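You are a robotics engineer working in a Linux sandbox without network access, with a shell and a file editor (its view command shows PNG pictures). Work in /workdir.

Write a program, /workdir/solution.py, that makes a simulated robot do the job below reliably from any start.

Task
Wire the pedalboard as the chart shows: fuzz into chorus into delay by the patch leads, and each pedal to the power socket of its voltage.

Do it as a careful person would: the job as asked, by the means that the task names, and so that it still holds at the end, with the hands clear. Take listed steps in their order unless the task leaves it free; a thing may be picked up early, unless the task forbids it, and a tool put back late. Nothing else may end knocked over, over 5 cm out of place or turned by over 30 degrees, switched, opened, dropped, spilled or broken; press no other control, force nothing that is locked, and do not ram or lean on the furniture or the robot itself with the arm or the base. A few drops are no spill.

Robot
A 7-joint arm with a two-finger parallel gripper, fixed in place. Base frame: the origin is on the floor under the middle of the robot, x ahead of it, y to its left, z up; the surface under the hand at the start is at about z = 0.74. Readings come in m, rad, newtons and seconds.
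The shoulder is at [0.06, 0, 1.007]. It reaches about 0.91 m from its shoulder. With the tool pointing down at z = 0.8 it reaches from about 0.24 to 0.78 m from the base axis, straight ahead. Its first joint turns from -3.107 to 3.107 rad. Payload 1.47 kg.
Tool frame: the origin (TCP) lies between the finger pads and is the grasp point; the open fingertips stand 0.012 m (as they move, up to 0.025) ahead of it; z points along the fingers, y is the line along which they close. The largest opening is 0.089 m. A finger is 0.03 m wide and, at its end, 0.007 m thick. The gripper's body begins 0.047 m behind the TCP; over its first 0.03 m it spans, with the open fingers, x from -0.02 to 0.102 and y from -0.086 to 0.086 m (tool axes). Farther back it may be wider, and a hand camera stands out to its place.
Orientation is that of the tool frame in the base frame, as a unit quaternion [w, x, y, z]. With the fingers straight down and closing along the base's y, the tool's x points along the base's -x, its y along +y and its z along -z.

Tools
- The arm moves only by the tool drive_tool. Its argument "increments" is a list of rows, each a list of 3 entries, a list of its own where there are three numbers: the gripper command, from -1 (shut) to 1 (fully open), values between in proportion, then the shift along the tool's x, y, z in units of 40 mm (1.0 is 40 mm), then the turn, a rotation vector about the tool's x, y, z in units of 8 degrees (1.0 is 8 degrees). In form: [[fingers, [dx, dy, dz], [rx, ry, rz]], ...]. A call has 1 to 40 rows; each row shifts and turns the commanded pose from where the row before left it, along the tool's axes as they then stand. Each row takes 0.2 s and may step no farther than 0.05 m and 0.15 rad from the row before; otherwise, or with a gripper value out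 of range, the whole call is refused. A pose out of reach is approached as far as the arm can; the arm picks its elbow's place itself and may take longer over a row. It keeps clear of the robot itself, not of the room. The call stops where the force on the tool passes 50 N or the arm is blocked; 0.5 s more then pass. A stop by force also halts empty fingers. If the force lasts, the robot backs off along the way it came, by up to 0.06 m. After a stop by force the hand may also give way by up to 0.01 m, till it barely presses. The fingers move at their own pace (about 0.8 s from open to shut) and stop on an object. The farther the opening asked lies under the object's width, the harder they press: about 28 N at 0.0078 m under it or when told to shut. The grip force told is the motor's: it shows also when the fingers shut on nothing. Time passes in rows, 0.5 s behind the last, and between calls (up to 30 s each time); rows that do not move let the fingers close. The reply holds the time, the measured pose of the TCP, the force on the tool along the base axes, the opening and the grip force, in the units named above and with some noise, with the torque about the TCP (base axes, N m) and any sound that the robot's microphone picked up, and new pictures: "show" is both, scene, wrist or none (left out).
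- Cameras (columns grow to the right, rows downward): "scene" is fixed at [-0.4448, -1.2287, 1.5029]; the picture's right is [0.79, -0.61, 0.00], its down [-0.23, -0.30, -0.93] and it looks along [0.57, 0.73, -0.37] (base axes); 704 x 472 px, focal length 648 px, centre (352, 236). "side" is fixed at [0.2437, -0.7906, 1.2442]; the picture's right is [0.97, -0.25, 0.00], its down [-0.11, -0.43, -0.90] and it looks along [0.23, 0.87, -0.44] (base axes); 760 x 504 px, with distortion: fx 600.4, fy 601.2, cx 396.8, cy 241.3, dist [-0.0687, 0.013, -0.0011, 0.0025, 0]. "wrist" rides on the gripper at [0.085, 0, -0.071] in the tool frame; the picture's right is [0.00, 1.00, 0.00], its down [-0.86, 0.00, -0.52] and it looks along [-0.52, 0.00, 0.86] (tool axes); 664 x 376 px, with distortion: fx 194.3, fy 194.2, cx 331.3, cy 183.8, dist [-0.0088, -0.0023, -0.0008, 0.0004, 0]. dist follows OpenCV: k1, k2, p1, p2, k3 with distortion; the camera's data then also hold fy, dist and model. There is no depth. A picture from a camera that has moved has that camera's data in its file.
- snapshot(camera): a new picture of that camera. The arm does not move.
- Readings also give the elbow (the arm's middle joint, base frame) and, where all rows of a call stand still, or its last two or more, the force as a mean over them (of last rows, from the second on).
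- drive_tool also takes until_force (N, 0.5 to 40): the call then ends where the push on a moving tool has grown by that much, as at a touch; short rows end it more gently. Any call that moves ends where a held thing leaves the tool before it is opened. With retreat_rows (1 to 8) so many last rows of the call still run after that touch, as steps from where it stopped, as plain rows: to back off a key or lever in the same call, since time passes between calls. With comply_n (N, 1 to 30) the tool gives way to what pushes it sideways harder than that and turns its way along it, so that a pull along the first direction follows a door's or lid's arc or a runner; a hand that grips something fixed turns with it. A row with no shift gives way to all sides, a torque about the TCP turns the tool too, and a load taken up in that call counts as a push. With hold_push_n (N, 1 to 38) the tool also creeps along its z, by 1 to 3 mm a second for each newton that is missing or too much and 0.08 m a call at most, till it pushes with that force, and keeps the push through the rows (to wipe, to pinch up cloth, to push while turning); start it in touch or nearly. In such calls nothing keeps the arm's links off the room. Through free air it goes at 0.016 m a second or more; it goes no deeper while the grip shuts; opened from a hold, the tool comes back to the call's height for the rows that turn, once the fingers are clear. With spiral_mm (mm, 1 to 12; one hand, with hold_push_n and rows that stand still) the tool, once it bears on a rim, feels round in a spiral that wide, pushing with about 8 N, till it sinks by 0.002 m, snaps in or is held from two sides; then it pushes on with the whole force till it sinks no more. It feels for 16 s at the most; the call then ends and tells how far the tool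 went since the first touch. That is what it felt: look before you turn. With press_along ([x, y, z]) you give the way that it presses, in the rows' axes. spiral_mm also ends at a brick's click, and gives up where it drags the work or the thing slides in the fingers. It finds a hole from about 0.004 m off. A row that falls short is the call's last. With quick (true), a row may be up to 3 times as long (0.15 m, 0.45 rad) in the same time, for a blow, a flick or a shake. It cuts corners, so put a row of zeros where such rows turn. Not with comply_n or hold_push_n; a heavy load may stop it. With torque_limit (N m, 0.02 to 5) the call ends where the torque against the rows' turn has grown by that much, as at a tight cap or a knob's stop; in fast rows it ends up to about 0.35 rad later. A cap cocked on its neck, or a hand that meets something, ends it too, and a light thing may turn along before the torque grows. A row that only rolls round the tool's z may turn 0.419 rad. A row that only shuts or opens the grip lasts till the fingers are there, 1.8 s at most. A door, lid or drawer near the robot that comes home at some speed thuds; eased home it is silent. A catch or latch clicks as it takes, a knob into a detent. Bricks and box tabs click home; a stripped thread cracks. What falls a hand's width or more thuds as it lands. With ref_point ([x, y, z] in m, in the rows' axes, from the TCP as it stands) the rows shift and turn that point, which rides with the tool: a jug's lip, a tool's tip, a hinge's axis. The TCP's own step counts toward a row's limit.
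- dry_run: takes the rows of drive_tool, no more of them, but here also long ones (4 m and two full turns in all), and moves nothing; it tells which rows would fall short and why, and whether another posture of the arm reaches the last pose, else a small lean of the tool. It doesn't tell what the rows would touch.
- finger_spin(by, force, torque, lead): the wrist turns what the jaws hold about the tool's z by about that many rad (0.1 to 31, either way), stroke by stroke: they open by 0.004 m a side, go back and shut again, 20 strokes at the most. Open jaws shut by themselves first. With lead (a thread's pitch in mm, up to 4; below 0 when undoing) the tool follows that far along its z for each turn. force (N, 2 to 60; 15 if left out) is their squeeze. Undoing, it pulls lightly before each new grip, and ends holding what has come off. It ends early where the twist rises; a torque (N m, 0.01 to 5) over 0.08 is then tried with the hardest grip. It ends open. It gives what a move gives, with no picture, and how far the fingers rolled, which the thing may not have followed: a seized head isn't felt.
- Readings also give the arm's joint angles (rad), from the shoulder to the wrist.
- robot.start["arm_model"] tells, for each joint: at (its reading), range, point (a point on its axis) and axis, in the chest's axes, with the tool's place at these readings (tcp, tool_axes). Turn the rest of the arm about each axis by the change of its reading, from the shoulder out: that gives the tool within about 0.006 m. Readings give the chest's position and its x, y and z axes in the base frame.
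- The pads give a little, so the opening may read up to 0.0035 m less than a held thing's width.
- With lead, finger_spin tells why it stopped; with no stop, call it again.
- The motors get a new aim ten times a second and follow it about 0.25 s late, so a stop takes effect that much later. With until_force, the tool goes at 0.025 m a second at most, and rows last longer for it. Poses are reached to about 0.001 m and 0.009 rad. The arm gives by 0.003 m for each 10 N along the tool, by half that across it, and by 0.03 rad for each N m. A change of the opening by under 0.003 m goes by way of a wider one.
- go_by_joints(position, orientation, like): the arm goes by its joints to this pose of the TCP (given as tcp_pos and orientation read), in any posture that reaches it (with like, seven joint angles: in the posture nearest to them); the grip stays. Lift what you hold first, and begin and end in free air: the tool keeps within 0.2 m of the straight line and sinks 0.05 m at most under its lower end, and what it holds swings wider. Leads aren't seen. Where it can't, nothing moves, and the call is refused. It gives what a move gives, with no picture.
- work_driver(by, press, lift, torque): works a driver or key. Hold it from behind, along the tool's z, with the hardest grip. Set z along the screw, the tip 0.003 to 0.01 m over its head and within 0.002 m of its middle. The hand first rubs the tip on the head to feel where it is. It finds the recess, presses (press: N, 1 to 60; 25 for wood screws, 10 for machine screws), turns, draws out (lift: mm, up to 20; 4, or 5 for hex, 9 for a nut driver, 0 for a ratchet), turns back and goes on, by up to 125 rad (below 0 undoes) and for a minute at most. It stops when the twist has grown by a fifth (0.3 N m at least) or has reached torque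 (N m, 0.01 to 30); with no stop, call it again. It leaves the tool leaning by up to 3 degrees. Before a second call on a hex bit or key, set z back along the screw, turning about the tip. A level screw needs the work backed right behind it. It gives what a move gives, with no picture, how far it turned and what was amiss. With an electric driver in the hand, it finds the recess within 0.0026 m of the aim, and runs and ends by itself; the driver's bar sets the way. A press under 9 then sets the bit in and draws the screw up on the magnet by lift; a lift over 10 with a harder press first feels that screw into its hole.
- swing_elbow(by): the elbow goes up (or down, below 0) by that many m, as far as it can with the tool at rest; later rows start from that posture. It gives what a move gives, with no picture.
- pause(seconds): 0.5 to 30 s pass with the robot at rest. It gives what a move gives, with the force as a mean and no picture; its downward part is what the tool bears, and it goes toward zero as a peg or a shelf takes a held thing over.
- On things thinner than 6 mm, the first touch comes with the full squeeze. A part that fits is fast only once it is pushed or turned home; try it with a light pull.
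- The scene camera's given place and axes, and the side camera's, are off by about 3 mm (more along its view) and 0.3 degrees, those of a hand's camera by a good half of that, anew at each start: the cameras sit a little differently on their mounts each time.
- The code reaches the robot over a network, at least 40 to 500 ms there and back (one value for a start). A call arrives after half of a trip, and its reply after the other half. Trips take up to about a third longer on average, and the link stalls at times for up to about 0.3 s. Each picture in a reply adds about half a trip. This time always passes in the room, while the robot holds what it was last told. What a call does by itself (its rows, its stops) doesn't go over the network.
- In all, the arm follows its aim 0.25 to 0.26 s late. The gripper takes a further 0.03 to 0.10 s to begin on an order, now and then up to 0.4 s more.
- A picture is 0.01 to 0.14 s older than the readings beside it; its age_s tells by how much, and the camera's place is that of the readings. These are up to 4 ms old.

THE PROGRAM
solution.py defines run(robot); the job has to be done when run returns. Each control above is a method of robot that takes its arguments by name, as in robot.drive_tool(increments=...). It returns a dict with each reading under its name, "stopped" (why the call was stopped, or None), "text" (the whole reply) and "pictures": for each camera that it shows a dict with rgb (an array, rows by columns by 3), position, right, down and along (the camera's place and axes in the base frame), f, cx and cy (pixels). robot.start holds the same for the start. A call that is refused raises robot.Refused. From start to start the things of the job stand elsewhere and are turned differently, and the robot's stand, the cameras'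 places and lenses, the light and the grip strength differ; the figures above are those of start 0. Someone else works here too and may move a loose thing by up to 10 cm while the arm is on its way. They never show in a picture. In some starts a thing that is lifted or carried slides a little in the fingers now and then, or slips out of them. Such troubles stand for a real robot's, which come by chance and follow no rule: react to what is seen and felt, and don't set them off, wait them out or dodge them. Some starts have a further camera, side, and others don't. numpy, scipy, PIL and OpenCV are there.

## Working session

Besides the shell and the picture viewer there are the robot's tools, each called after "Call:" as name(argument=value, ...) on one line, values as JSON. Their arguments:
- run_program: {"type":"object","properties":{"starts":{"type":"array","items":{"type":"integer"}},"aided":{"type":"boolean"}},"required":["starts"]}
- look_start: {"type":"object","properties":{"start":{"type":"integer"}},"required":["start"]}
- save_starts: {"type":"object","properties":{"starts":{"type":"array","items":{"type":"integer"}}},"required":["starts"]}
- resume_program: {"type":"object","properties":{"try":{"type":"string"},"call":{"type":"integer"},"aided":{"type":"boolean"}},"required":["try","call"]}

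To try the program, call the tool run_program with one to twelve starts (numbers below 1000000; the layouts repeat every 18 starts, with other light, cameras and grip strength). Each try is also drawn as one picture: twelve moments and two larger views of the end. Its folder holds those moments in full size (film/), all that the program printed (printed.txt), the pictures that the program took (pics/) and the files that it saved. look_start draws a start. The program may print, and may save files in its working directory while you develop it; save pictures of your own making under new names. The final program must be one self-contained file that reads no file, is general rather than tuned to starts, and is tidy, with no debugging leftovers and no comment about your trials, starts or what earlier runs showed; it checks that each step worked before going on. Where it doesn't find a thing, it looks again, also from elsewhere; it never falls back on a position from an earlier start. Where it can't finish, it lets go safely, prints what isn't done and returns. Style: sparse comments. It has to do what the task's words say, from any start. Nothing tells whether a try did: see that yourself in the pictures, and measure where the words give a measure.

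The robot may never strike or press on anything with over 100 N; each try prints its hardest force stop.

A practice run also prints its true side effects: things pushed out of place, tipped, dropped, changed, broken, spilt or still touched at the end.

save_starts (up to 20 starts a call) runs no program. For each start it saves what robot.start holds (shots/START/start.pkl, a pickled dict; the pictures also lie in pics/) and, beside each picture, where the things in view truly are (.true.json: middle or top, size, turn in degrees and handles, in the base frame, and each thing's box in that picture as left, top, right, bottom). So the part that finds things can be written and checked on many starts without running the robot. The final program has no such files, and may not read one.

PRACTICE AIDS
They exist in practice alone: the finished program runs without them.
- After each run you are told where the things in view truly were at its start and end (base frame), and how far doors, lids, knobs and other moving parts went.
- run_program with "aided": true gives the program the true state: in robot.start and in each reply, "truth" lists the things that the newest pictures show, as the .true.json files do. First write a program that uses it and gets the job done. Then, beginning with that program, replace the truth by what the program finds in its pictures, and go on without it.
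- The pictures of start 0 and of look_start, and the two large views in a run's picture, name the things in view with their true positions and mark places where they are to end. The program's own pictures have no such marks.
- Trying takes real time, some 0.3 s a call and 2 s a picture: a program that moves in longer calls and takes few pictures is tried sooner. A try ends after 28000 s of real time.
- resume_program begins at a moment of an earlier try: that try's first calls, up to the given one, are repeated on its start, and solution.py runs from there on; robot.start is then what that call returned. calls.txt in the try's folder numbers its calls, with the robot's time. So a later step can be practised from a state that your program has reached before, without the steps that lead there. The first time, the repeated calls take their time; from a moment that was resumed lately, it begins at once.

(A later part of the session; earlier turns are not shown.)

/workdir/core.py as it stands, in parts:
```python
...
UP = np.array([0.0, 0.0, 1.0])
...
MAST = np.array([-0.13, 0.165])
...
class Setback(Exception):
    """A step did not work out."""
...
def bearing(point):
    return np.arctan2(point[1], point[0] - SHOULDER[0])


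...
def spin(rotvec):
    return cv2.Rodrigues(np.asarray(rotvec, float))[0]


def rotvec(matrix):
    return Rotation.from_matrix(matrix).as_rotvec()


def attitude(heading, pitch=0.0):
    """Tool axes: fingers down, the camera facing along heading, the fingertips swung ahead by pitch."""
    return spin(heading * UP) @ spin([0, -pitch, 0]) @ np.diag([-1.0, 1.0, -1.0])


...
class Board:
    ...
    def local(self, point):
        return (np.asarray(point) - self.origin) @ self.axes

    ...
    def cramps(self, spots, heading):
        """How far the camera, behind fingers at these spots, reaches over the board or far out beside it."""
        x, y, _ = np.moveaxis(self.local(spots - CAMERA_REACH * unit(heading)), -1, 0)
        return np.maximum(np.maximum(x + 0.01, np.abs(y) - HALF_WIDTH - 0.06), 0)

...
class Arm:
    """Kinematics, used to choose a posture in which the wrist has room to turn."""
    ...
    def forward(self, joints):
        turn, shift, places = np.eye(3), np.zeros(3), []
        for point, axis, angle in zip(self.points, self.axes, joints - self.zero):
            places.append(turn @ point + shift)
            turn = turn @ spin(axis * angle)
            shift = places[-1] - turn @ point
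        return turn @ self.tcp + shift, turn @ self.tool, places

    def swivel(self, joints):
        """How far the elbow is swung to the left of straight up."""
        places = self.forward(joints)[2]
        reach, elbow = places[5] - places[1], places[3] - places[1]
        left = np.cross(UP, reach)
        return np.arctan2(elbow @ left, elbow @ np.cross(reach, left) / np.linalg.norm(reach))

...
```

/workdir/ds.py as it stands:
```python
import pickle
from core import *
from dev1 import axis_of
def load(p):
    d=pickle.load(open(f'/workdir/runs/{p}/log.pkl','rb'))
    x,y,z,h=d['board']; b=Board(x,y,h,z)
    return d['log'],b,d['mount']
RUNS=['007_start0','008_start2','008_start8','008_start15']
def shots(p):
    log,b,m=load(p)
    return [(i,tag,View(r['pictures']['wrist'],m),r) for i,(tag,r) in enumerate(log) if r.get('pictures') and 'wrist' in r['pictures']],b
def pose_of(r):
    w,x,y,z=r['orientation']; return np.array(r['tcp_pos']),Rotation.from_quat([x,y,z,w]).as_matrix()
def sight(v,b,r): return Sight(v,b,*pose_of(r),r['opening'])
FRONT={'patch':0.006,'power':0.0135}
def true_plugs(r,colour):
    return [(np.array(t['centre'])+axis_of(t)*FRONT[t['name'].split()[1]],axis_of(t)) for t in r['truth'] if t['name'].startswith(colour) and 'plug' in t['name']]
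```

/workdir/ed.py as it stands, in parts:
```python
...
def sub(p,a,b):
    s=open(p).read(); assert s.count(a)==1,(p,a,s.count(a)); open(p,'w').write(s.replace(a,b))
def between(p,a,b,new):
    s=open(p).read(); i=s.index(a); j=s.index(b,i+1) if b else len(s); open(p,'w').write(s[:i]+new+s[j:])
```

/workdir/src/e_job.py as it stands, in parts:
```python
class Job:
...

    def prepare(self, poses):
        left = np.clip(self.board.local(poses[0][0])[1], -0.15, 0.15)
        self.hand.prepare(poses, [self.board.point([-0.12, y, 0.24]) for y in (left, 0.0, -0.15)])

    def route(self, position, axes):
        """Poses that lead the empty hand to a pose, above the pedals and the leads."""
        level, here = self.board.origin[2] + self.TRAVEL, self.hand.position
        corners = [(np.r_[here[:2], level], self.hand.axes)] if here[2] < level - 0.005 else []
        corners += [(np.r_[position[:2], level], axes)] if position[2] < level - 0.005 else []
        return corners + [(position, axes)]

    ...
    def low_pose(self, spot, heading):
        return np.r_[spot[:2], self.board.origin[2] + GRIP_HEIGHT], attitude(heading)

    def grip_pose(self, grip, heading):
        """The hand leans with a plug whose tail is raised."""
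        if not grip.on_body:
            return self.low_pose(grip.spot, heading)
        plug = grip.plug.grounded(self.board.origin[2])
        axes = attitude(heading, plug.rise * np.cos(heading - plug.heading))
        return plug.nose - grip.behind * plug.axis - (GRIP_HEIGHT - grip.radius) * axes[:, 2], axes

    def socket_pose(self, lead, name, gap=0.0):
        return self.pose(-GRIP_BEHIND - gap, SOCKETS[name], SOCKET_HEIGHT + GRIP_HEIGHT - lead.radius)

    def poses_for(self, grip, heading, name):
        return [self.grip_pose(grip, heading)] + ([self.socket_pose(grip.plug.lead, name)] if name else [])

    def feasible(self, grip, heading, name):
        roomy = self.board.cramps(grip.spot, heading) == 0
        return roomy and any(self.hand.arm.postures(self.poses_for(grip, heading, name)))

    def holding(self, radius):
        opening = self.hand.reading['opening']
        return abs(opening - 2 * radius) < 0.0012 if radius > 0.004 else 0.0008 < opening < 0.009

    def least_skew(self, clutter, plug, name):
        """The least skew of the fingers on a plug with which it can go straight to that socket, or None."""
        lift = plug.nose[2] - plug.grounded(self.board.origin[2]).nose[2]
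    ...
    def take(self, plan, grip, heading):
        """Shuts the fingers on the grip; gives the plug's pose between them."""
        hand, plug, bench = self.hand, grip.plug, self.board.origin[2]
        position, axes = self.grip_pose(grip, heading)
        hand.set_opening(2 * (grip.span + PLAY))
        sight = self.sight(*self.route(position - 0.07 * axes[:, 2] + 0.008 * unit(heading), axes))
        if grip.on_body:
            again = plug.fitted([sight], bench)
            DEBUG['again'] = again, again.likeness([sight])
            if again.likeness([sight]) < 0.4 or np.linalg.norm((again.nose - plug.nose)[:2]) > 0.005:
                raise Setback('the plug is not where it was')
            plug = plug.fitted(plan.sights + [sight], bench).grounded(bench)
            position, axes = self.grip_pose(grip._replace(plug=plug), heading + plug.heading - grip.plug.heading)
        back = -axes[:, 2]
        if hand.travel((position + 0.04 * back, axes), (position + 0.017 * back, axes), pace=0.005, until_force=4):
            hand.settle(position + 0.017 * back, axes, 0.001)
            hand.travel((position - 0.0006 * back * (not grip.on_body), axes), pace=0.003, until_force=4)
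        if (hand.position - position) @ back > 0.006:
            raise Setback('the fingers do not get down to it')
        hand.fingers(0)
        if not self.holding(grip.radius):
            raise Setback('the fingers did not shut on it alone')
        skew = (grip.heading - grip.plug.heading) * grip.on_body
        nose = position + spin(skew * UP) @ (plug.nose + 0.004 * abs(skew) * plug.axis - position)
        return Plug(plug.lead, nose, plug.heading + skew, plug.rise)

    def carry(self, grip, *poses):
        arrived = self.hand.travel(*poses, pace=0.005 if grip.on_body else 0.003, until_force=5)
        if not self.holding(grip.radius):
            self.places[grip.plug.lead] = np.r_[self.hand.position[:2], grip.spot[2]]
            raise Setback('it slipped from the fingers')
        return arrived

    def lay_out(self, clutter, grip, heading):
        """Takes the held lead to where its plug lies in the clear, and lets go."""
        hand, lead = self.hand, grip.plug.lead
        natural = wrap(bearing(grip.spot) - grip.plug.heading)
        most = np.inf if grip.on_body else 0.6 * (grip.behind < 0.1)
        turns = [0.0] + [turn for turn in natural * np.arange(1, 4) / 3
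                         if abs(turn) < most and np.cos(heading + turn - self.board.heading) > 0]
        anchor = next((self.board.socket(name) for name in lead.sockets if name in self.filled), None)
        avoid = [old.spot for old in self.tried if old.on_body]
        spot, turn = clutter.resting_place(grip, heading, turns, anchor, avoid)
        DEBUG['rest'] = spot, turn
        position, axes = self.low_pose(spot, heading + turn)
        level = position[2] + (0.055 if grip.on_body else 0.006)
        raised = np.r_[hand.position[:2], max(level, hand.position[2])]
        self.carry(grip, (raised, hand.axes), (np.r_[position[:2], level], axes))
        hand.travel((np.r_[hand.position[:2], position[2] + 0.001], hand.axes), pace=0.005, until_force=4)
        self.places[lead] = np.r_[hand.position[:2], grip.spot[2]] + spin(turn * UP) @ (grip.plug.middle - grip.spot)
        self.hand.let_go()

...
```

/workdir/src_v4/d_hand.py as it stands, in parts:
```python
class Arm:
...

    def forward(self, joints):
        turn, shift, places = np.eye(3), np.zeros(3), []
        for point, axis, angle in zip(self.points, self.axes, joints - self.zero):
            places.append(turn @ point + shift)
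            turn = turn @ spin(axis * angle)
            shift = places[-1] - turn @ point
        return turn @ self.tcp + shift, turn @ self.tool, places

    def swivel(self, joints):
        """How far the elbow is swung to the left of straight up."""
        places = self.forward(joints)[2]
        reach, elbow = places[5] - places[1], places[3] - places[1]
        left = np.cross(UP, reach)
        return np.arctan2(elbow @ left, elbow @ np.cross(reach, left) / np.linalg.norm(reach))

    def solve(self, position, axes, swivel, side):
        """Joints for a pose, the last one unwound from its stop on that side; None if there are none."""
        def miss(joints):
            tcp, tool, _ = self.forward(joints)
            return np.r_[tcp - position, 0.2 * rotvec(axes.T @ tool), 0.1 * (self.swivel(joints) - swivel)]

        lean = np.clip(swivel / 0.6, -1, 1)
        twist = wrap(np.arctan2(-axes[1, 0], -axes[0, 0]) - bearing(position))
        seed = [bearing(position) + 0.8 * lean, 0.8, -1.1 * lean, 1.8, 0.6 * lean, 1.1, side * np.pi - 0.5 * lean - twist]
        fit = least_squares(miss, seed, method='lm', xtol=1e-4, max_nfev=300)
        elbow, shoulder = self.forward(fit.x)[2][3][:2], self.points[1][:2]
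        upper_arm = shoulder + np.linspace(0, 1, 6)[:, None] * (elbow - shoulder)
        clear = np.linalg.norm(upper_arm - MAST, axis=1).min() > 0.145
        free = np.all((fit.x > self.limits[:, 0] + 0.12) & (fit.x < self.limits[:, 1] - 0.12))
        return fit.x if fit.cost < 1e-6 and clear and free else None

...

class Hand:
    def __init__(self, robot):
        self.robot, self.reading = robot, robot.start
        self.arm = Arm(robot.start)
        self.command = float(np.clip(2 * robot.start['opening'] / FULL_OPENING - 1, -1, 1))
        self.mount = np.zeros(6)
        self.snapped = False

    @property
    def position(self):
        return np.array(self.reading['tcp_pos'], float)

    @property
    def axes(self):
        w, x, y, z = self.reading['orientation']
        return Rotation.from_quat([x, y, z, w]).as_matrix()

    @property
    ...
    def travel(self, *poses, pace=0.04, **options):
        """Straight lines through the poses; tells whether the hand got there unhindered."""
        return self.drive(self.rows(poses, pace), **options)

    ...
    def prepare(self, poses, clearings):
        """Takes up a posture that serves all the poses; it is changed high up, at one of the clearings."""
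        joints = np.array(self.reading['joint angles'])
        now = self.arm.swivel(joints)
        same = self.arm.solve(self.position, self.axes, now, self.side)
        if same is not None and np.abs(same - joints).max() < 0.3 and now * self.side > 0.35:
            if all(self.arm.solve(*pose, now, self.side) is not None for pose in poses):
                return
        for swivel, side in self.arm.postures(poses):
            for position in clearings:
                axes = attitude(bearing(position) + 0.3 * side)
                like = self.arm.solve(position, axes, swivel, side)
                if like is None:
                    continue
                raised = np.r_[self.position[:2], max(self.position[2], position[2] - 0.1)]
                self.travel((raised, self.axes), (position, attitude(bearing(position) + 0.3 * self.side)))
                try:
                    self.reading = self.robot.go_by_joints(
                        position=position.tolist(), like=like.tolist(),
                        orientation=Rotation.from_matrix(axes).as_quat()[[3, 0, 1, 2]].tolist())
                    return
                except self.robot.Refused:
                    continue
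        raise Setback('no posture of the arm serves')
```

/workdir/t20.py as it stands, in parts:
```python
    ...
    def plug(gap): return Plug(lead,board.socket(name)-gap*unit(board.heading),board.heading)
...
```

```bash
cd /workdir && cat > t41.py <<'EOF'
import sys
from ds import *
run,lo,hi=sys.argv[1],float(sys.argv[2]),float(sys.argv[3])
log,b,m=load(run)
arm=Arm(log[0][1])
print(arm.limits)
def jac(q):
    p,A,pl=arm.forward(q); J=np.zeros((6,7)); turn=np.eye(3)
    for i,(ax,an) in enumerate(zip(arm.axes,q-arm.zero)):
        a=turn@ax; J[:3,i]=np.cross(a,p-pl[i]); J[3:,i]=a; turn=turn@spin(ax*an)
    return p,A,J
def sim(q,p1,A1,n=60):
    q=np.array(q); p0,A0,_=jac(q); r=rotvec(A1@A0.T)
    for t in np.r_[np.linspace(0,1,n),1,1]:
        p,A,J=jac(q); e=np.r_[p0+t*(p1-p0)-p,rotvec(spin(t*r)@A0@A.T)]
        q=q+np.linalg.pinv(J)@e
    return q
prev=None
for tag,r in log:
    if tag=='note' or 'time' not in r or not lo<=r['time']<=hi: continue
    q=np.array(r['joint angles'])
    if prev is not None and np.abs(q-prev).max()>0.15:
        p,A,_=arm.forward(q); s=sim(prev,p,A)
        print('%6.1f'%r['time'],tag[:8].ljust(8),'sw %.2f -> %.2f pinv %.2f'%(arm.swivel(prev),arm.swivel(q),arm.swivel(s)),q.round(2).tolist(),s.round(2).tolist(),np.round(r['elbow'],2).tolist())
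    prev=q
EOF
python3 t41.py 023_start130 0 760
```

```text
[[-3.05433  3.05433]
 [-2.02458  2.05949]
 [-3.05433  3.05433]
 [-0.05236  3.15905]
 [-3.05433  3.05433]
 [-1.65806  3.10669]
 [-3.05433  3.05433]]
   3.9 survey   sw -0.92 -> 0.34 pinv 0.51 [1.68, 0.37, -0.98, 1.66, 0.31, 1.29, -3.06] [1.82, 0.48, -1.2, 1.64, 0.46, 1.34, -3.15] [0.09, 0.14, 1.27]
   7.5 survey   sw 0.34 -> -0.59 pinv 0.34 [-0.14, 0.55, 1.29, 1.64, -0.53, 1.36, -2.49] [1.68, 0.37, -0.97, 1.65, 0.32, 1.29, -3.06] [0.23, 0.03, 1.25]
  10.5 survey   sw -0.59 -> -0.48 pinv -0.49 [-0.71, 0.44, 1.67, 2.16, -0.74, 0.68, -2.62] [-0.7, 0.45, 1.67, 2.16, -0.76, 0.69, -2.61] [0.19, -0.04, 1.27]
  13.9 measure_ sw -0.48 -> -0.45 pinv -0.46 [0.25, 0.52, 1.03, 2.09, -0.96, 0.69, -2.02] [0.24, 0.53, 1.04, 2.09, -0.97, 0.7, -2.01] [0.21, 0.09, 1.25]
  16.7 measure_ sw -0.45 -> -0.35 pinv -0.36 [-0.52, 0.37, 1.22, 2.33, -0.77, 0.48, -2.53] [-0.52, 0.37, 1.22, 2.33, -0.78, 0.49, -2.52] [0.19, -0.01, 1.27]
  19.9 measure_ sw -0.35 -> -0.62 pinv -0.62 [-0.15, 0.79, 0.95, 1.69, -0.73, 1.06, -2.8] [-0.16, 0.79, 0.95, 1.69, -0.73, 1.06, -2.8] [0.29, 0.0, 1.19]
  22.3 measure_ sw -0.62 -> -0.52 pinv -0.52 [0.06, 0.69, 0.88, 1.79, -0.63, 0.98, -2.03] [0.06, 0.69, 0.88, 1.79, -0.63, 0.98, -2.03] [0.27, 0.05, 1.21]
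  24.5 measure_ sw -0.52 -> -0.32 pinv -0.33 [0.32, 0.45, 0.79, 2.06, -1.02, 0.73, -1.54] [0.31, 0.46, 0.8, 2.06, -1.02, 0.74, -1.54] [0.2, 0.09, 1.26]
  27.5 measure_ sw -0.32 -> -0.66 pinv -0.65 [0.16, 0.8, 1.02, 1.74, -0.78, 1.06, -2.73] [0.17, 0.79, 1.01, 1.74, -0.76, 1.05, -2.74] [0.28, 0.08, 1.19]
  29.8 measure_ sw -0.66 -> -0.68 pinv -0.69 [0.59, 0.92, 0.91, 1.44, -0.75, 1.16, -2.32] [0.59, 0.92, 0.91, 1.44, -0.76, 1.16, -2.32] [0.25, 0.18, 1.16]
  35.9 sweep    sw -0.68 -> -0.75 pinv -0.74 [0.63, 0.8, 1.13, 1.47, -0.74, 1.33, -2.73] [0.64, 0.8, 1.12, 1.47, -0.73, 1.33, -2.73] [0.22, 0.17, 1.19]
  38.3 sweep    sw -0.75 -> -0.60 pinv -0.61 [0.09, 0.61, 1.23, 1.83, -0.63, 1.16, -2.71] [0.08, 0.62, 1.23, 1.83, -0.64, 1.16, -2.71] [0.24, 0.07, 1.24]
  40.7 sweep    sw -0.60 -> -0.53 pinv -0.51 [-0.36, 0.52, 1.25, 1.93, -0.56, 1.1, -2.75] [-0.35, 0.51, 1.24, 1.93, -0.55, 1.1, -2.76] [0.23, -0.01, 1.25]
  43.1 sweep    sw -0.53 -> -0.54 pinv -0.54 [-0.51, 0.58, 1.09, 1.76, -0.56, 1.15, -2.77] [-0.51, 0.59, 1.09, 1.76, -0.56, 1.15, -2.77] [0.24, -0.05, 1.24]
  50.8 locate   sw -0.54 -> -0.48 pinv -0.48 [-0.22, 0.48, 1.34, 2.19, -0.6, 0.93, -2.7] [-0.22, 0.48, 1.34, 2.19, -0.59, 0.93, -2.71] [0.21, 0.02, 1.26]
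  54.6 locate   sw -0.50 -> -0.64 pinv -0.64 [0.25, 0.72, 1.09, 1.76, -0.71, 1.11, -2.69] [0.25, 0.72, 1.09, 1.76, -0.71, 1.11, -2.69] [0.26, 0.1, 1.21]
  63.5 take     sw -0.60 -> -0.56 pinv -0.56 [0.23, 0.63, 1.09, 1.98, -0.69, 0.96, -2.44] [0.23, 0.63, 1.09, 1.98, -0.69, 0.96, -2.44] [0.24, 0.09, 1.23]
  78.0 plug_in  sw -0.58 -> -0.60 pinv -0.60 [0.34, 0.75, 0.96, 1.76, -0.71, 1.02, -2.38] [0.34, 0.75, 0.96, 1.76, -0.71, 1.02, -2.37] [0.25, 0.11, 1.21]
  83.5 plug_in  sw -0.60 -> -0.64 pinv -0.64 [0.51, 0.88, 0.88, 1.58, -0.76, 1.04, -2.34] [0.51, 0.88, 0.88, 1.58, -0.76, 1.05, -2.34] [0.25, 0.16, 1.17]
 107.4 let_go   sw -0.67 -> -0.65 pinv -0.66 [0.62, 0.79, 0.92, 1.14, -0.61, 1.48, -2.5] [0.62, 0.8, 0.94, 1.14, -0.62, 1.48, -2.49] [0.23, 0.17, 1.19]
 109.7 locate   sw -0.65 -> -0.56 pinv -0.54 [0.26, 0.59, 1.19, 1.99, -0.66, 1.01, -2.69] [0.27, 0.57, 1.18, 1.99, -0.64, 1.01, -2.7] [0.22, 0.09, 1.24]
 115.6 locate   sw -0.59 -> -0.42 pinv -0.42 [-0.18, 0.44, 1.22, 2.13, -0.52, 0.92, -2.76] [-0.18, 0.44, 1.22, 2.13, -0.53, 0.92, -2.76] [0.21, 0.02, 1.27]
 122.0 take     sw -0.41 -> -0.49 pinv -0.50 [0.13, 0.56, 1.06, 2.02, -0.62, 0.92, -2.54] [0.13, 0.57, 1.06, 2.02, -0.62, 0.93, -2.54] [0.23, 0.07, 1.24]
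 138.0 plug_in  sw -0.52 -> -0.52 pinv -0.52 [0.08, 0.66, 0.94, 1.88, -0.65, 0.95, -2.61] [0.08, 0.65, 0.94, 1.88, -0.65, 0.95, -2.61] [0.26, 0.06, 1.22]
 176.4 let_go   sw -0.60 -> -0.57 pinv -0.58 [0.21, 0.68, 0.94, 1.32, -0.51, 1.47, -2.82] [0.2, 0.68, 0.94, 1.32, -0.52, 1.47, -2.82] [0.26, 0.08, 1.22]
 178.9 survey   sw -0.57 -> -0.20 pinv -0.04 [-0.69, 0.18, 1.61, 2.17, -0.35, 0.55, -2.88] [-0.89, 0.03, 1.79, 2.18, -0.07, 0.52, -3.09] [0.13, 0.01, 1.29]
 181.6 measure_ sw -0.20 -> -0.51 pinv -0.50 [0.28, 0.51, 1.14, 1.64, -0.48, 1.3, -2.53] [0.29, 0.5, 1.13, 1.64, -0.48, 1.3, -2.53] [0.2, 0.09, 1.25]
 184.7 measure_ sw -0.60 -> -0.43 pinv -0.43 [0.22, 0.48, 1.06, 2.06, -0.87, 0.73, -2.09] [0.22, 0.49, 1.07, 2.06, -0.88, 0.73, -2.09] [0.21, 0.08, 1.25]
 187.6 measure_ sw -0.43 -> -0.34 pinv -0.35 [-0.53, 0.35, 1.25, 2.29, -0.69, 0.52, -2.58] [-0.54, 0.36, 1.26, 2.29, -0.7, 0.53, -2.58] [0.18, -0.02, 1.28]
 190.7 measure_ sw -0.34 -> -0.62 pinv -0.62 [-0.14, 0.78, 0.96, 1.65, -0.7, 1.1, -2.82] [-0.14, 0.78, 0.96, 1.65, -0.7, 1.1, -2.82] [0.29, 0.01, 1.2]
 193.1 measure_ sw -0.62 -> -0.50 pinv -0.51 [0.06, 0.66, 0.89, 1.77, -0.6, 1.01, -2.05] [0.06, 0.66, 0.89, 1.77, -0.6, 1.01, -2.05] [0.26, 0.06, 1.22]
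 195.3 measure_ sw -0.50 -> -0.31 pinv -0.31 [0.3, 0.41, 0.83, 2.05, -0.96, 0.76, -1.59] [0.29, 0.42, 0.84, 2.05, -0.96, 0.76, -1.59] [0.19, 0.08, 1.26]
 198.3 measure_ sw -0.31 -> -0.66 pinv -0.65 [0.17, 0.79, 1.03, 1.69, -0.74, 1.11, -2.76] [0.18, 0.78, 1.02, 1.69, -0.73, 1.11, -2.77] [0.28, 0.08, 1.19]
 200.5 measure_ sw -0.66 -> -0.68 pinv -0.68 [0.6, 0.9, 0.92, 1.41, -0.74, 1.2, -2.34] [0.6, 0.9, 0.92, 1.41, -0.74, 1.2, -2.33] [0.24, 0.17, 1.17]
 206.0 locate   sw -0.68 -> -0.51 pinv -0.50 [-0.2, 0.5, 1.35, 2.16, -0.61, 0.96, -2.7] [-0.19, 0.5, 1.34, 2.16, -0.6, 0.95, -2.7] [0.22, 0.02, 1.26]
 209.9 locate   sw -0.52 -> -0.55 pinv -0.55 [-0.15, 0.58, 1.17, 1.99, -0.65, 1.0, -2.7] [-0.15, 0.59, 1.17, 1.99, -0.65, 1.01, -2.7] [0.24, 0.02, 1.24]
 211.9 locate   sw -0.55 -> -0.41 pinv -0.41 [-0.63, 0.4, 1.37, 2.22, -0.51, 0.9, -2.76] [-0.63, 0.41, 1.37, 2.22, -0.51, 0.91, -2.76] [0.19, -0.03, 1.27]
 218.2 take     sw -0.41 -> -0.32 pinv -0.33 [-0.85, 0.32, 1.77, 2.51, -0.46, 0.75, -2.52] [-0.84, 0.33, 1.76, 2.51, -0.48, 0.76, -2.51] [0.15, -0.02, 1.29]
 221.6 take     sw -0.32 -> -0.26 pinv -0.27 [-0.41, 0.27, 1.28, 2.57, -0.5, 0.56, -2.5] [-0.42, 0.28, 1.29, 2.57, -0.52, 0.56, -2.49] [0.17, 0.01, 1.29]
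 224.9 take     sw -0.25 -> -0.28 pinv -0.27 [-0.28, 0.3, 1.14, 2.57, -0.6, 0.51, -2.41] [-0.28, 0.3, 1.14, 2.57, -0.6, 0.51, -2.41] [0.18, 0.01, 1.28]
 232.5 lay_out  sw -0.28 -> -0.26 pinv -0.26 [-0.55, 0.28, 1.23, 2.59, -0.55, 0.52, -2.64] [-0.55, 0.28, 1.22, 2.59, -0.54, 0.52, -2.64] [0.16, -0.01, 1.28]
 243.8 let_go   sw -0.28 -> -0.56 pinv -0.55 [-1.31, 0.58, 2.19, 2.38, -0.51, 1.18, -2.61] [-1.32, 0.58, 2.2, 2.38, -0.5, 1.18, -2.61] [0.14, -0.12, 1.27]
 247.6 locate   sw -0.59 -> -0.36 pinv -0.31 [-0.43, 0.36, 1.35, 2.24, -0.46, 0.88, -2.81] [-0.39, 0.31, 1.3, 2.24, -0.4, 0.86, -2.85] [0.19, 0.0, 1.28]
 251.2 locate   sw -0.38 -> -0.46 pinv -0.47 [-0.25, 0.52, 1.09, 1.99, -0.56, 0.98, -2.75] [-0.25, 0.52, 1.09, 1.99, -0.56, 0.98, -2.75] [0.23, 0.0, 1.25]
 253.5 locate   sw -0.46 -> -0.32 pinv -0.32 [-0.62, 0.34, 1.17, 2.18, -0.41, 0.87, -2.84] [-0.63, 0.34, 1.17, 2.18, -0.41, 0.87, -2.84] [0.18, -0.03, 1.28]
 259.6          sw -0.32 -> -0.33 pinv -0.33 [-0.35, 0.31, 1.25, 1.86, -0.32, 1.2, -2.61] [-0.35, 0.31, 1.25, 1.86, -0.32, 1.2, -2.61] [0.17, 0.01, 1.28]
 261.0          sw -0.33 -> -0.60 pinv -0.34 [-0.45, 0.54, 1.47, 1.83, -0.55, 1.29, -2.44] [-0.35, 0.31, 1.25, 1.85, -0.32, 1.2, -2.61] [0.22, -0.02, 1.26]
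 263.4 take     sw -0.60 -> -0.57 pinv -0.57 [-0.97, 0.56, 1.73, 2.52, -0.75, 0.87, -2.32] [-0.97, 0.55, 1.73, 2.52, -0.75, 0.87, -2.32] [0.19, -0.09, 1.26]
 266.8 take     sw -0.57 -> -0.49 pinv -0.50 [-0.74, 0.5, 1.43, 2.56, -0.83, 0.69, -2.27] [-0.74, 0.51, 1.43, 2.56, -0.84, 0.7, -2.26] [0.2, -0.06, 1.26]
 279.4 lay_out  sw -0.49 -> -0.52 pinv -0.52 [-0.93, 0.53, 1.36, 2.55, -0.9, 0.68, -2.47] [-0.93, 0.53, 1.36, 2.55, -0.9, 0.68, -2.47] [0.2, -0.1, 1.25]
 290.6 let_go   sw -0.52 -> -0.73 pinv -0.73 [-1.41, 0.71, 2.11, 2.37, -0.63, 1.26, -2.58] [-1.4, 0.72, 2.11, 2.37, -0.63, 1.26, -2.58] [0.13, -0.16, 1.25]
 294.3 locate   sw -0.75 -> -0.51 pinv -0.54 [-0.66, 0.5, 1.4, 2.2, -0.63, 0.95, -2.68] [-0.67, 0.53, 1.41, 2.2, -0.66, 0.96, -2.66] [0.21, -0.05, 1.26]
 297.9 locate   sw -0.52 -> -0.57 pinv -0.58 [-0.53, 0.6, 1.19, 1.98, -0.66, 1.03, -2.68] [-0.53, 0.6, 1.2, 1.98, -0.67, 1.03, -2.68] [0.24, -0.05, 1.24]
 300.0 locate   sw -0.57 -> -0.50 pinv -0.51 [-0.81, 0.51, 1.24, 2.0, -0.57, 1.03, -2.74] [-0.81, 0.51, 1.24, 2.0, -0.58, 1.03, -2.73] [0.2, -0.08, 1.26]
 306.5          sw -0.51 -> -0.47 pinv -0.48 [-0.52, 0.44, 1.32, 1.81, -0.44, 1.25, -2.53] [-0.53, 0.44, 1.33, 1.81, -0.45, 1.25, -2.53] [0.2, -0.02, 1.27]
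 310.0 take     sw -0.60 -> -0.50 pinv -0.50 [-0.72, 0.51, 1.29, 2.22, -0.67, 0.88, -2.18] [-0.73, 0.52, 1.29, 2.22, -0.67, 0.88, -2.18] [0.21, -0.07, 1.25]
 313.5 take     sw -0.50 -> -0.52 pinv -0.52 [-0.6, 0.58, 1.12, 2.26, -0.79, 0.77, -2.1] [-0.6, 0.59, 1.12, 2.26, -0.79, 0.77, -2.1] [0.23, -0.06, 1.24]
 325.9 plug_in  sw -0.53 -> -0.73 pinv -0.73 [-0.41, 0.82, 1.13, 1.83, -0.85, 1.08, -2.8] [-0.41, 0.82, 1.13, 1.83, -0.85, 1.08, -2.8] [0.29, -0.05, 1.19]
 356.7 let_go   sw -0.81 -> -0.77 pinv -0.80 [-0.11, 0.79, 1.15, 1.32, -0.71, 1.47, -2.95] [-0.12, 0.8, 1.18, 1.32, -0.73, 1.48, -2.94] [0.29, 0.02, 1.2]
 359.1 locate   sw -0.77 -> -0.55 pinv -0.53 [-0.32, 0.49, 1.43, 1.83, -0.51, 1.27, -2.47] [-0.32, 0.48, 1.42, 1.84, -0.5, 1.27, -2.48] [0.21, 0.0, 1.26]
 362.1 locate   sw -0.60 -> -0.64 pinv -0.64 [-0.47, 0.62, 1.48, 2.2, -0.74, 1.02, -2.6] [-0.47, 0.62, 1.48, 2.2, -0.74, 1.02, -2.6] [0.24, -0.03, 1.24]
 365.8 locate   sw -0.63 -> -0.71 pinv -0.72 [-0.03, 0.74, 1.25, 1.9, -0.79, 1.11, -2.62] [-0.03, 0.74, 1.26, 1.9, -0.8, 1.12, -2.61] [0.27, 0.04, 1.21]
 375.1          sw -0.70 -> -0.62 pinv -0.62 [-0.49, 0.55, 1.47, 1.82, -0.57, 1.31, -2.43] [-0.49, 0.55, 1.47, 1.82, -0.57, 1.31, -2.43] [0.22, -0.03, 1.25]
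 381.5          sw -0.62 -> 0.59 pinv -0.77 [1.92, 0.53, -1.45, 1.82, 0.55, 1.3, 2.45] [-0.5, 0.67, 1.55, 1.81, -0.69, 1.37, -2.96] [0.06, 0.16, 1.25]
 385.4 take     sw 0.59 -> 0.19 pinv 0.20 [2.55, 0.19, -1.83, 2.51, 0.29, 0.7, 1.19] [2.54, 0.2, -1.82, 2.51, 0.3, 0.7, 1.19] [0.06, 0.07, 1.3]
 388.8 take     sw 0.19 -> 0.21 pinv 0.22 [1.85, 0.24, -1.11, 2.53, 0.42, 0.55, 1.08] [1.86, 0.24, -1.12, 2.53, 0.43, 0.55, 1.07] [0.08, 0.1, 1.29]
 402.5 let_go   sw 0.25 -> -0.43 pinv -0.45 [1.74, -0.45, -0.95, 2.33, -0.4, 1.13, 1.72] [1.77, -0.47, -0.97, 2.33, -0.43, 1.13, 1.74] [0.12, -0.09, 1.29]
 407.3 locate   sw -0.44 -> 0.20 pinv 0.19 [1.77, 0.22, -0.97, 1.84, 0.19, 1.19, 2.7] [1.75, 0.21, -0.95, 1.84, 0.18, 1.19, 2.71] [0.09, 0.1, 1.29]
 414.1 locate   sw 0.20 -> -0.59 pinv 0.23 [-0.32, 0.52, 1.45, 1.82, -0.54, 1.29, -2.45] [1.85, 0.24, -1.05, 1.85, 0.22, 1.18, 3.28] [0.22, 0.0, 1.26]
 416.1 locate   sw -0.59 -> -0.64 pinv -0.63 [-0.47, 0.62, 1.47, 2.2, -0.74, 1.02, -2.6] [-0.47, 0.6, 1.47, 2.2, -0.72, 1.01, -2.61] [0.24, -0.03, 1.24]
 419.8 locate   sw -0.64 -> -0.72 pinv -0.72 [-0.03, 0.74, 1.25, 1.9, -0.79, 1.12, -2.61] [-0.03, 0.75, 1.26, 1.9, -0.8, 1.13, -2.61] [0.27, 0.04, 1.21]
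 429.1          sw -0.68 -> -0.63 pinv -0.61 [-0.5, 0.56, 1.46, 1.8, -0.57, 1.32, -2.44] [-0.5, 0.54, 1.44, 1.8, -0.55, 1.31, -2.45] [0.22, -0.03, 1.26]
 435.7          sw -0.63 -> 0.59 pinv -0.77 [1.89, 0.53, -1.44, 1.82, 0.55, 1.29, 2.45] [-0.52, 0.68, 1.55, 1.8, -0.69, 1.38, -2.96] [0.06, 0.16, 1.26]
 439.1 take     sw 0.59 -> 0.16 pinv 0.17 [2.37, 0.15, -1.68, 2.48, 0.24, 0.7, 1.39] [2.36, 0.17, -1.67, 2.47, 0.26, 0.7, 1.37] [0.07, 0.06, 1.3]
 442.6 take     sw 0.16 -> 0.27 pinv 0.27 [1.8, 0.3, -1.09, 2.48, 0.5, 0.58, 1.18] [1.8, 0.3, -1.09, 2.48, 0.5, 0.58, 1.18] [0.08, 0.11, 1.28]
 454.0 lay_out  sw 0.29 -> 0.33 pinv 0.34 [1.47, 0.41, -0.96, 2.37, 0.6, 0.61, 0.93] [1.48, 0.42, -0.97, 2.37, 0.61, 0.62, 0.92] [0.12, 0.14, 1.26]
 465.3 let_go   sw 0.34 -> 0.36 pinv -0.32 [2.36, 0.34, -1.98, 2.2, 0.35, 1.1, 1.08] [1.69, -0.31, -1.13, 2.2, -0.32, 1.1, 1.61] [0.04, 0.09, 1.29]
 470.9 locate   sw 0.39 -> 0.73 pinv 0.75 [2.04, 0.71, -1.5, 2.18, 0.83, 1.08, 2.54] [2.04, 0.72, -1.51, 2.18, 0.85, 1.09, 2.54] [0.02, 0.2, 1.23]
 474.5 locate   sw 0.75 -> 0.76 pinv 0.77 [1.91, 0.77, -1.29, 1.92, 0.83, 1.14, 2.6] [1.92, 0.78, -1.3, 1.91, 0.84, 1.14, 2.59] [0.03, 0.22, 1.2]
 476.6 locate   sw 0.76 -> 0.70 pinv 0.69 [2.31, 0.69, -1.4, 2.1, 0.8, 1.06, 2.58] [2.31, 0.68, -1.4, 2.1, 0.79, 1.06, 2.59] [-0.03, 0.17, 1.23]
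 483.0          sw 0.69 -> 0.64 pinv 0.65 [1.87, 0.57, -1.47, 1.81, 0.59, 1.32, 2.42] [1.87, 0.57, -1.48, 1.81, 0.6, 1.32, 2.41] [0.06, 0.17, 1.25]
 487.6 take     sw 0.60 -> 0.25 pinv 0.25 [1.95, 0.25, -1.29, 2.36, 0.36, 0.74, 1.38] [1.95, 0.26, -1.29, 2.36, 0.37, 0.74, 1.37] [0.08, 0.1, 1.29]
 491.0 take     sw 0.25 -> 0.33 pinv 0.33 [1.71, 0.39, -1.03, 2.39, 0.58, 0.63, 1.21] [1.72, 0.39, -1.04, 2.39, 0.58, 0.63, 1.21] [0.08, 0.14, 1.27]
 502.9 lay_out  sw 0.35 -> 0.43 pinv 0.43 [1.41, 0.56, -0.9, 2.17, 0.68, 0.72, 1.02] [1.4, 0.56, -0.89, 2.17, 0.67, 0.72, 1.03] [0.13, 0.17, 1.24]
 514.0 let_go   sw 0.43 -> 0.19 pinv 0.20 [1.79, 0.17, -1.33, 2.02, 0.19, 1.09, 1.35] [1.81, 0.19, -1.35, 2.02, 0.2, 1.09, 1.34] [0.1, 0.08, 1.29]
 518.8 locate   sw 0.17 -> 0.59 pinv 0.59 [1.78, 0.53, -1.42, 1.79, 0.54, 1.3, 2.46] [1.78, 0.53, -1.42, 1.79, 0.55, 1.3, 2.45] [0.08, 0.16, 1.26]
 525.3 locate   sw 0.59 -> -0.60 pinv 0.73 [-0.55, 0.54, 1.41, 1.79, -0.55, 1.3, -2.46] [1.79, 0.65, -1.5, 1.78, 0.66, 1.37, 2.98] [0.22, -0.04, 1.26]
 527.3 locate   sw -0.60 -> -0.62 pinv -0.62 [-0.75, 0.6, 1.41, 2.16, -0.73, 1.0, -2.62] [-0.76, 0.61, 1.41, 2.16, -0.73, 1.01, -2.61] [0.22, -0.08, 1.24]
 531.2 locate   sw -0.64 -> -0.70 pinv -0.71 [-0.3, 0.73, 1.23, 1.87, -0.78, 1.12, -2.63] [-0.3, 0.74, 1.23, 1.87, -0.79, 1.13, -2.62] [0.27, -0.02, 1.21]
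 533.2 locate   sw -0.70 -> -0.69 pinv -0.67 [-0.33, 0.68, 1.4, 2.1, -0.78, 1.06, -2.6] [-0.33, 0.66, 1.39, 2.1, -0.77, 1.05, -2.6] [0.26, -0.01, 1.23]
 534.9 locate   sw -0.69 -> -0.67 pinv -0.67 [-0.51, 0.64, 1.48, 2.2, -0.76, 1.03, -2.59] [-0.51, 0.64, 1.49, 2.2, -0.77, 1.03, -2.59] [0.24, -0.04, 1.24]
 539.8          sw -0.67 -> -0.62 pinv -0.61 [-0.56, 0.55, 1.46, 1.81, -0.57, 1.31, -2.43] [-0.56, 0.54, 1.46, 1.81, -0.57, 1.31, -2.43] [0.22, -0.04, 1.25]
 546.4          sw -0.62 -> 0.59 pinv -0.77 [1.83, 0.52, -1.43, 1.81, 0.54, 1.29, 2.46] [-0.56, 0.67, 1.54, 1.79, -0.69, 1.38, -2.96] [0.07, 0.16, 1.26]
 550.0 take     sw 0.59 -> 0.33 pinv 0.33 [1.65, 0.38, -1.04, 2.19, 0.46, 0.82, 1.15] [1.66, 0.38, -1.05, 2.19, 0.46, 0.82, 1.15] [0.1, 0.14, 1.27]
 553.5 take     sw 0.33 -> 0.40 pinv 0.39 [1.53, 0.51, -0.91, 2.19, 0.62, 0.72, 1.03] [1.52, 0.5, -0.9, 2.19, 0.61, 0.71, 1.04] [0.11, 0.17, 1.25]
 564.6 lay_out  sw 0.41 -> 0.43 pinv 0.44 [1.3, 0.59, -0.84, 2.09, 0.66, 0.74, 0.87] [1.31, 0.6, -0.85, 2.09, 0.68, 0.75, 0.87] [0.15, 0.18, 1.23]
 575.8 let_go   sw 0.45 -> 0.27 pinv 0.28 [1.59, 0.26, -1.19, 1.94, 0.27, 1.12, 1.13] [1.61, 0.27, -1.21, 1.94, 0.28, 1.12, 1.12] [0.11, 0.1, 1.29]
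 580.8 locate   sw 0.25 -> 0.59 pinv 0.60 [1.77, 0.53, -1.41, 1.8, 0.54, 1.29, 2.47] [1.78, 0.54, -1.42, 1.8, 0.55, 1.29, 2.46] [0.08, 0.16, 1.26]
 587.2 locate   sw 0.59 -> -0.59 pinv 0.72 [-0.56, 0.53, 1.42, 1.8, -0.55, 1.3, -2.46] [1.8, 0.64, -1.5, 1.79, 0.65, 1.35, 2.98] [0.22, -0.04, 1.26]
 589.5 locate   sw -0.59 -> -0.64 pinv -0.63 [-0.82, 0.63, 1.34, 2.07, -0.73, 1.04, -2.62] [-0.81, 0.62, 1.33, 2.07, -0.72, 1.04, -2.63] [0.22, -0.1, 1.24]
 593.4 locate   sw -0.64 -> -0.71 pinv -0.72 [-0.44, 0.74, 1.22, 1.86, -0.78, 1.12, -2.63] [-0.45, 0.75, 1.23, 1.86, -0.79, 1.12, -2.63] [0.27, -0.04, 1.21]
 595.4 locate   sw -0.71 -> -0.67 pinv -0.66 [-0.56, 0.65, 1.44, 2.16, -0.76, 1.04, -2.6] [-0.56, 0.64, 1.43, 2.16, -0.75, 1.04, -2.61] [0.24, -0.05, 1.24]
 601.6          sw -0.65 -> -0.62 pinv -0.62 [-0.57, 0.55, 1.44, 1.8, -0.56, 1.31, -2.44] [-0.57, 0.55, 1.44, 1.8, -0.57, 1.31, -2.44] [0.23, -0.04, 1.25]
 608.1          sw -0.62 -> 0.59 pinv -0.76 [1.77, 0.53, -1.41, 1.79, 0.55, 1.3, 2.46] [-0.57, 0.67, 1.52, 1.78, -0.68, 1.38, -2.96] [0.08, 0.16, 1.26]
 611.8 take     sw 0.59 -> 0.36 pinv 0.37 [1.45, 0.43, -0.98, 2.11, 0.48, 0.84, 0.99] [1.46, 0.44, -0.99, 2.11, 0.49, 0.84, 0.99] [0.12, 0.14, 1.26]
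 631.1 lay_out  sw 0.42 -> 0.34 pinv 0.34 [1.35, 0.42, -0.95, 2.36, 0.6, 0.62, 0.75] [1.35, 0.42, -0.95, 2.36, 0.6, 0.62, 0.75] [0.13, 0.14, 1.26]
 642.5 let_go   sw 0.35 -> 0.33 pinv 0.32 [2.24, 0.31, -1.96, 2.18, 0.32, 1.1, 0.93] [2.24, 0.31, -1.96, 2.19, 0.31, 1.1, 0.93] [0.05, 0.09, 1.29]
 647.5 locate   sw 0.36 -> 0.73 pinv 0.75 [1.79, 0.64, -1.5, 1.78, 0.66, 1.36, 2.38] [1.79, 0.66, -1.51, 1.78, 0.67, 1.37, 2.37] [0.08, 0.19, 1.24]
 653.9 locate   sw 0.73 -> -0.60 pinv 0.87 [-0.56, 0.54, 1.42, 1.79, -0.55, 1.3, -2.45] [1.79, 0.76, -1.57, 1.77, 0.77, 1.43, 2.91] [0.22, -0.04, 1.25]
 656.1 locate   sw -0.60 -> -0.63 pinv -0.64 [-0.86, 0.63, 1.33, 2.01, -0.7, 1.08, -2.66] [-0.86, 0.63, 1.33, 2.01, -0.71, 1.08, -2.65] [0.22, -0.1, 1.24]
 659.8 locate   sw -0.63 -> -0.62 pinv -0.62 [-0.81, 0.61, 1.38, 2.12, -0.72, 1.02, -2.63] [-0.81, 0.61, 1.38, 2.12, -0.72, 1.02, -2.63] [0.22, -0.09, 1.24]
 668.2          sw -0.61 -> -0.58 pinv -0.59 [-0.54, 0.52, 1.4, 1.78, -0.54, 1.3, -2.45] [-0.54, 0.53, 1.4, 1.78, -0.54, 1.3, -2.45] [0.22, -0.03, 1.25]
 674.7          sw -0.58 -> 0.60 pinv -0.73 [1.78, 0.54, -1.42, 1.8, 0.55, 1.3, 2.45] [-0.58, 0.64, 1.5, 1.79, -0.66, 1.36, -2.98] [0.08, 0.17, 1.26]
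 679.5 take     sw 0.60 -> 0.11 pinv 0.12 [2.46, 0.12, -2.0, 2.51, 0.17, 0.7, 0.4] [2.42, 0.13, -1.96, 2.51, 0.19, 0.7, 0.39] [0.08, 0.04, 1.3]
 683.0 take     sw 0.11 -> -0.19 pinv -0.18 [2.5, -0.22, -2.11, 2.52, -0.39, 0.54, 0.8] [2.53, -0.22, -2.13, 2.52, -0.37, 0.54, 0.79] [0.16, -0.02, 1.29]
 696.5 plug_in  sw -0.24 -> -0.21 pinv -0.18 [2.65, -0.24, -2.14, 2.33, -0.32, 0.7, 1.52] [2.72, -0.22, -2.21, 2.33, -0.27, 0.69, 1.49] [0.17, -0.01, 1.28]
 705.4 plug_in  sw -0.21 -> -0.39 pinv -0.27 [2.9, -0.49, -2.24, 2.05, -0.53, 0.84, 2.74] [3.06, -0.41, -2.43, 2.06, -0.39, 0.8, 2.64] [0.23, 0.0, 1.25]
 709.9 plug_in  sw -0.39 -> -0.36 pinv -0.38 [3.05, -0.52, -2.37, 1.94, -0.46, 0.87, 3.07] [3.02, -0.54, -2.34, 1.93, -0.49, 0.88, 3.09] [0.24, 0.02, 1.24]
 747.0 let_go   sw -0.31 -> -0.23 pinv -0.20 [2.88, -0.26, -2.23, 1.81, -0.17, 1.16, 2.94] [2.95, -0.24, -2.31, 1.81, -0.14, 1.15, 2.92] [0.17, 0.01, 1.28]
 748.9 survey   sw -0.23 -> -0.35 pinv -0.31 [3.07, -0.36, -2.1, 1.7, -0.31, 1.25, 3.05] [3.11, -0.34, -2.17, 1.7, -0.28, 1.25, 3.03] [0.19, 0.04, 1.27]
 756.1 survey   sw -0.35 -> -0.59 pinv -0.35 [-0.06, 0.55, 1.24, 1.6, -0.53, 1.38, -2.5] [3.27, -0.39, -2.21, 1.61, -0.32, 1.3, 3.65] [0.23, 0.04, 1.25]
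 758.6 survey   sw -0.59 -> -0.45 pinv -0.45 [-0.64, 0.42, 1.63, 2.14, -0.72, 0.66, -2.64] [-0.64, 0.41, 1.63, 2.15, -0.72, 0.66, -2.64] [0.18, -0.03, 1.27]
```

```bash
cd /workdir && cp -r src src_v5 && cat ed.py && cat > tmp/e7.py <<'EOF'
from ed import *
between('src/d_hand.py', "    def forward(self, joints):", "    def swivel(self, joints):", '''    def forward(self, joints):
        """The tool's pose, and a point on each joint's axis with its direction."""
        turn, shift, places, hinges = np.eye(3), np.zeros(3), [], []
        for point, axis, angle in zip(self.points, self.axes, joints - self.zero):
            places.append(turn @ point + shift)
            hinges.append(turn @ axis)
            turn = turn @ spin(axis * angle)
            shift = places[-1] - turn @ point
        return turn @ self.tcp + shift, turn @ self.tool, np.array(places), np.array(hinges)

''')
sub('src/d_hand.py', "tcp, tool, _ = self.forward(joints)", "tcp, tool, *_ = self.forward(joints)")
between('src/d_hand.py', "        elbow, shoulder = self.forward(fit.x)[2][3][:2]", "class Hand:", '''        return fit.x if fit.cost < 1e-6 else None

    def serves(self, joints, poses):
        """Whether the arm, moving its joints as little as it can, gets through the poses clear of stops and mast."""
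        for position, axes in poses:
            for step in range(100):
                tcp, tool, places, hinges = self.forward(joints)
                upper_arm = np.linspace(places[1], places[3], 6)[:, :2]
                room = np.minimum(joints - self.limits[:, 0], self.limits[:, 1] - joints).min()
                if room < 0.1 or joints[1] < 0.2 or np.linalg.norm(upper_arm - MAST, axis=1).min() < 0.145:
                    return False
                miss = np.r_[position - tcp, rotvec(axes @ tool.T)]
                steps = max(np.linalg.norm(miss[:3]) / 0.015, np.linalg.norm(miss[3:]) / 0.08)
                if steps < 0.1:
                    break
                joints = joints + np.linalg.pinv(np.c_[np.cross(hinges, tcp - places), hinges].T) @ miss / max(steps, 1)
            else:
                return False
        return True

    def postures(self, poses, clearings):
        """Every pose at one of the clearings, with its joints, from which the arm serves; the plainest first."""
        for swivel in np.radians([35, 50, 65, 80, 15]):
            for side in (-1, 1):
                for position in clearings:
                    axes = attitude(bearing(position) + 0.3 * side)
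                    joints = self.solve(position, axes, side * swivel, side)
                    if joints is not None and self.serves(joints, poses):
                        yield position, axes, joints


''')
between('src/d_hand.py', "    @property\n    def side(self):", "        raise Setback('no posture of the arm serves')", '''    def reaches(self, *poses):
        return self.arm.serves(np.array(self.reading['joint angles']), poses)

    def prepare(self, poses, clearings):
        """Takes up a posture that serves for the poses; it is changed high up, at one of the clearings."""
        if self.reaches(*poses):
            return
        for position, axes, joints in self.arm.postures(poses, clearings):
            raised = np.r_[self.position[:2], max(self.position[2], position[2] - 0.1)]
            aside = np.copysign(0.3, self.reading['joint angles'][6])
            self.travel((raised, self.axes), (position, attitude(bearing(position) + aside)))
            try:
                self.reading = self.robot.go_by_joints(
                    position=position.tolist(), like=joints.tolist(),
                    orientation=Rotation.from_matrix(axes).as_quat()[[3, 0, 1, 2]].tolist())
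                return
            except self.robot.Refused:
                continue
''')
between('src/e_job.py', "    def prepare(self, poses):", "    def route(self", '''    def clearings(self, poses):
        left = np.clip(self.board.local(poses[0][0])[1], -0.15, 0.15)
        return [self.board.point([-0.12, y, 0.24]) for y in (left, 0.0, -0.15)]

    def prepare(self, poses):
        self.hand.prepare(poses, self.clearings(poses))

''')
between('src/e_job.py', "    def poses_for(self", "    def holding(self", '''    def poses_for(self, grip, heading, name):
        position, axes = self.grip_pose(grip, heading)
        poses = [(position + 0.09 * UP, axes), (position, axes)]
        if name:
            poses += [(position + 0.06 * UP, axes), self.socket_pose(grip.plug.lead, name, 0.06),
                      self.socket_pose(grip.plug.lead, name)]
        return poses

    def feasible(self, grip, heading, name):
        poses = self.poses_for(grip, heading, name)
        return self.board.cramps(grip.spot, heading) == 0 and any(self.hand.arm.postures(poses, self.clearings(poses)))

''')
sub('src/e_job.py', "if (hand.position - position) @ back > 0.006:", "if np.linalg.norm(hand.position - position) > 0.006:")
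sub('src/e_job.py', """            raise Setback('it slipped from the fingers')
        return arrived
""", """            raise Setback('it slipped from the fingers')
        return arrived and np.linalg.norm(self.hand.position - poses[-1][0]) < 0.006
""")
sub('src/e_job.py', "if abs(turn) < most and np.cos(heading + turn - self.board.heading) > 0]", "if abs(turn) < most and hand.reaches(self.low_pose(grip.spot, heading + turn))]")
EOF
PYTHONPATH=. python3 tmp/e7.py && ./build.sh && sed -n 1,70p src/d_hand.py | tail -45
```

```text
A,B,C,D,J=['/workdir/src/%s.py'%n for n in ('a_base','b_board','c_leads','d_hand','e_job')]
def sub(p,a,b):
    s=open(p).read(); assert s.count(a)==1,(p,a,s.count(a)); open(p,'w').write(s.replace(a,b))
def between(p,a,b,new):
    s=open(p).read(); i=s.index(a); j=s.index(b,i+1) if b else len(s); open(p,'w').write(s[:i]+new+s[j:])

    def solve(self, position, axes, swivel, side):
        """Joints for a pose, the last one unwound from its stop on that side; None if there are none."""
        def miss(joints):
            tcp, tool, *_ = self.forward(joints)
            return np.r_[tcp - position, 0.2 * rotvec(axes.T @ tool), 0.1 * (self.swivel(joints) - swivel)]

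        lean = np.clip(swivel / 0.6, -1, 1)
        twist = wrap(np.arctan2(-axes[1, 0], -axes[0, 0]) - bearing(position))
        seed = [bearing(position) + 0.8 * lean, 0.8, -1.1 * lean, 1.8, 0.6 * lean, 1.1, side * np.pi - 0.5 * lean - twist]
        fit = least_squares(miss, seed, method='lm', xtol=1e-4, max_nfev=300)
        return fit.x if fit.cost < 1e-6 else None

    def serves(self, joints, poses):
        """Whether the arm, moving its joints as little as it can, gets through the poses clear of stops and mast."""
        for position, axes in poses:
            for step in range(100):
                tcp, tool, places, hinges = self.forward(joints)
                upper_arm = np.linspace(places[1], places[3], 6)[:, :2]
                room = np.minimum(joints - self.limits[:, 0], self.limits[:, 1] - joints).min()
                if room < 0.1 or joints[1] < 0.2 or np.linalg.norm(upper_arm - MAST, axis=1).min() < 0.145:
                    return False
                miss = np.r_[position - tcp, rotvec(axes @ tool.T)]
                steps = max(np.linalg.norm(miss[:3]) / 0.015, np.linalg.norm(miss[3:]) / 0.08)
                if steps < 0.1:
                    break
                joints = joints + np.linalg.pinv(np.c_[np.cross(hinges, tcp - places), hinges].T) @ miss / max(steps, 1)
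            else:
                return False
        return True

    def postures(self, poses, clearings):
        """Every pose at one of the clearings, with its joints, from which the arm serves; the plainest first."""
        for swivel in np.radians([35, 50, 65, 80, 15]):
            for side in (-1, 1):
                for position in clearings:
                    axes = attitude(bearing(position) + 0.3 * side)
                    joints = self.solve(position, axes, side * swivel, side)
                    if joints is not None and self.serves(joints, poses):
                        yield position, axes, joints


class Hand:
    def __init__(self, robot):
        self.robot, self.reading = robot, robot.start
```

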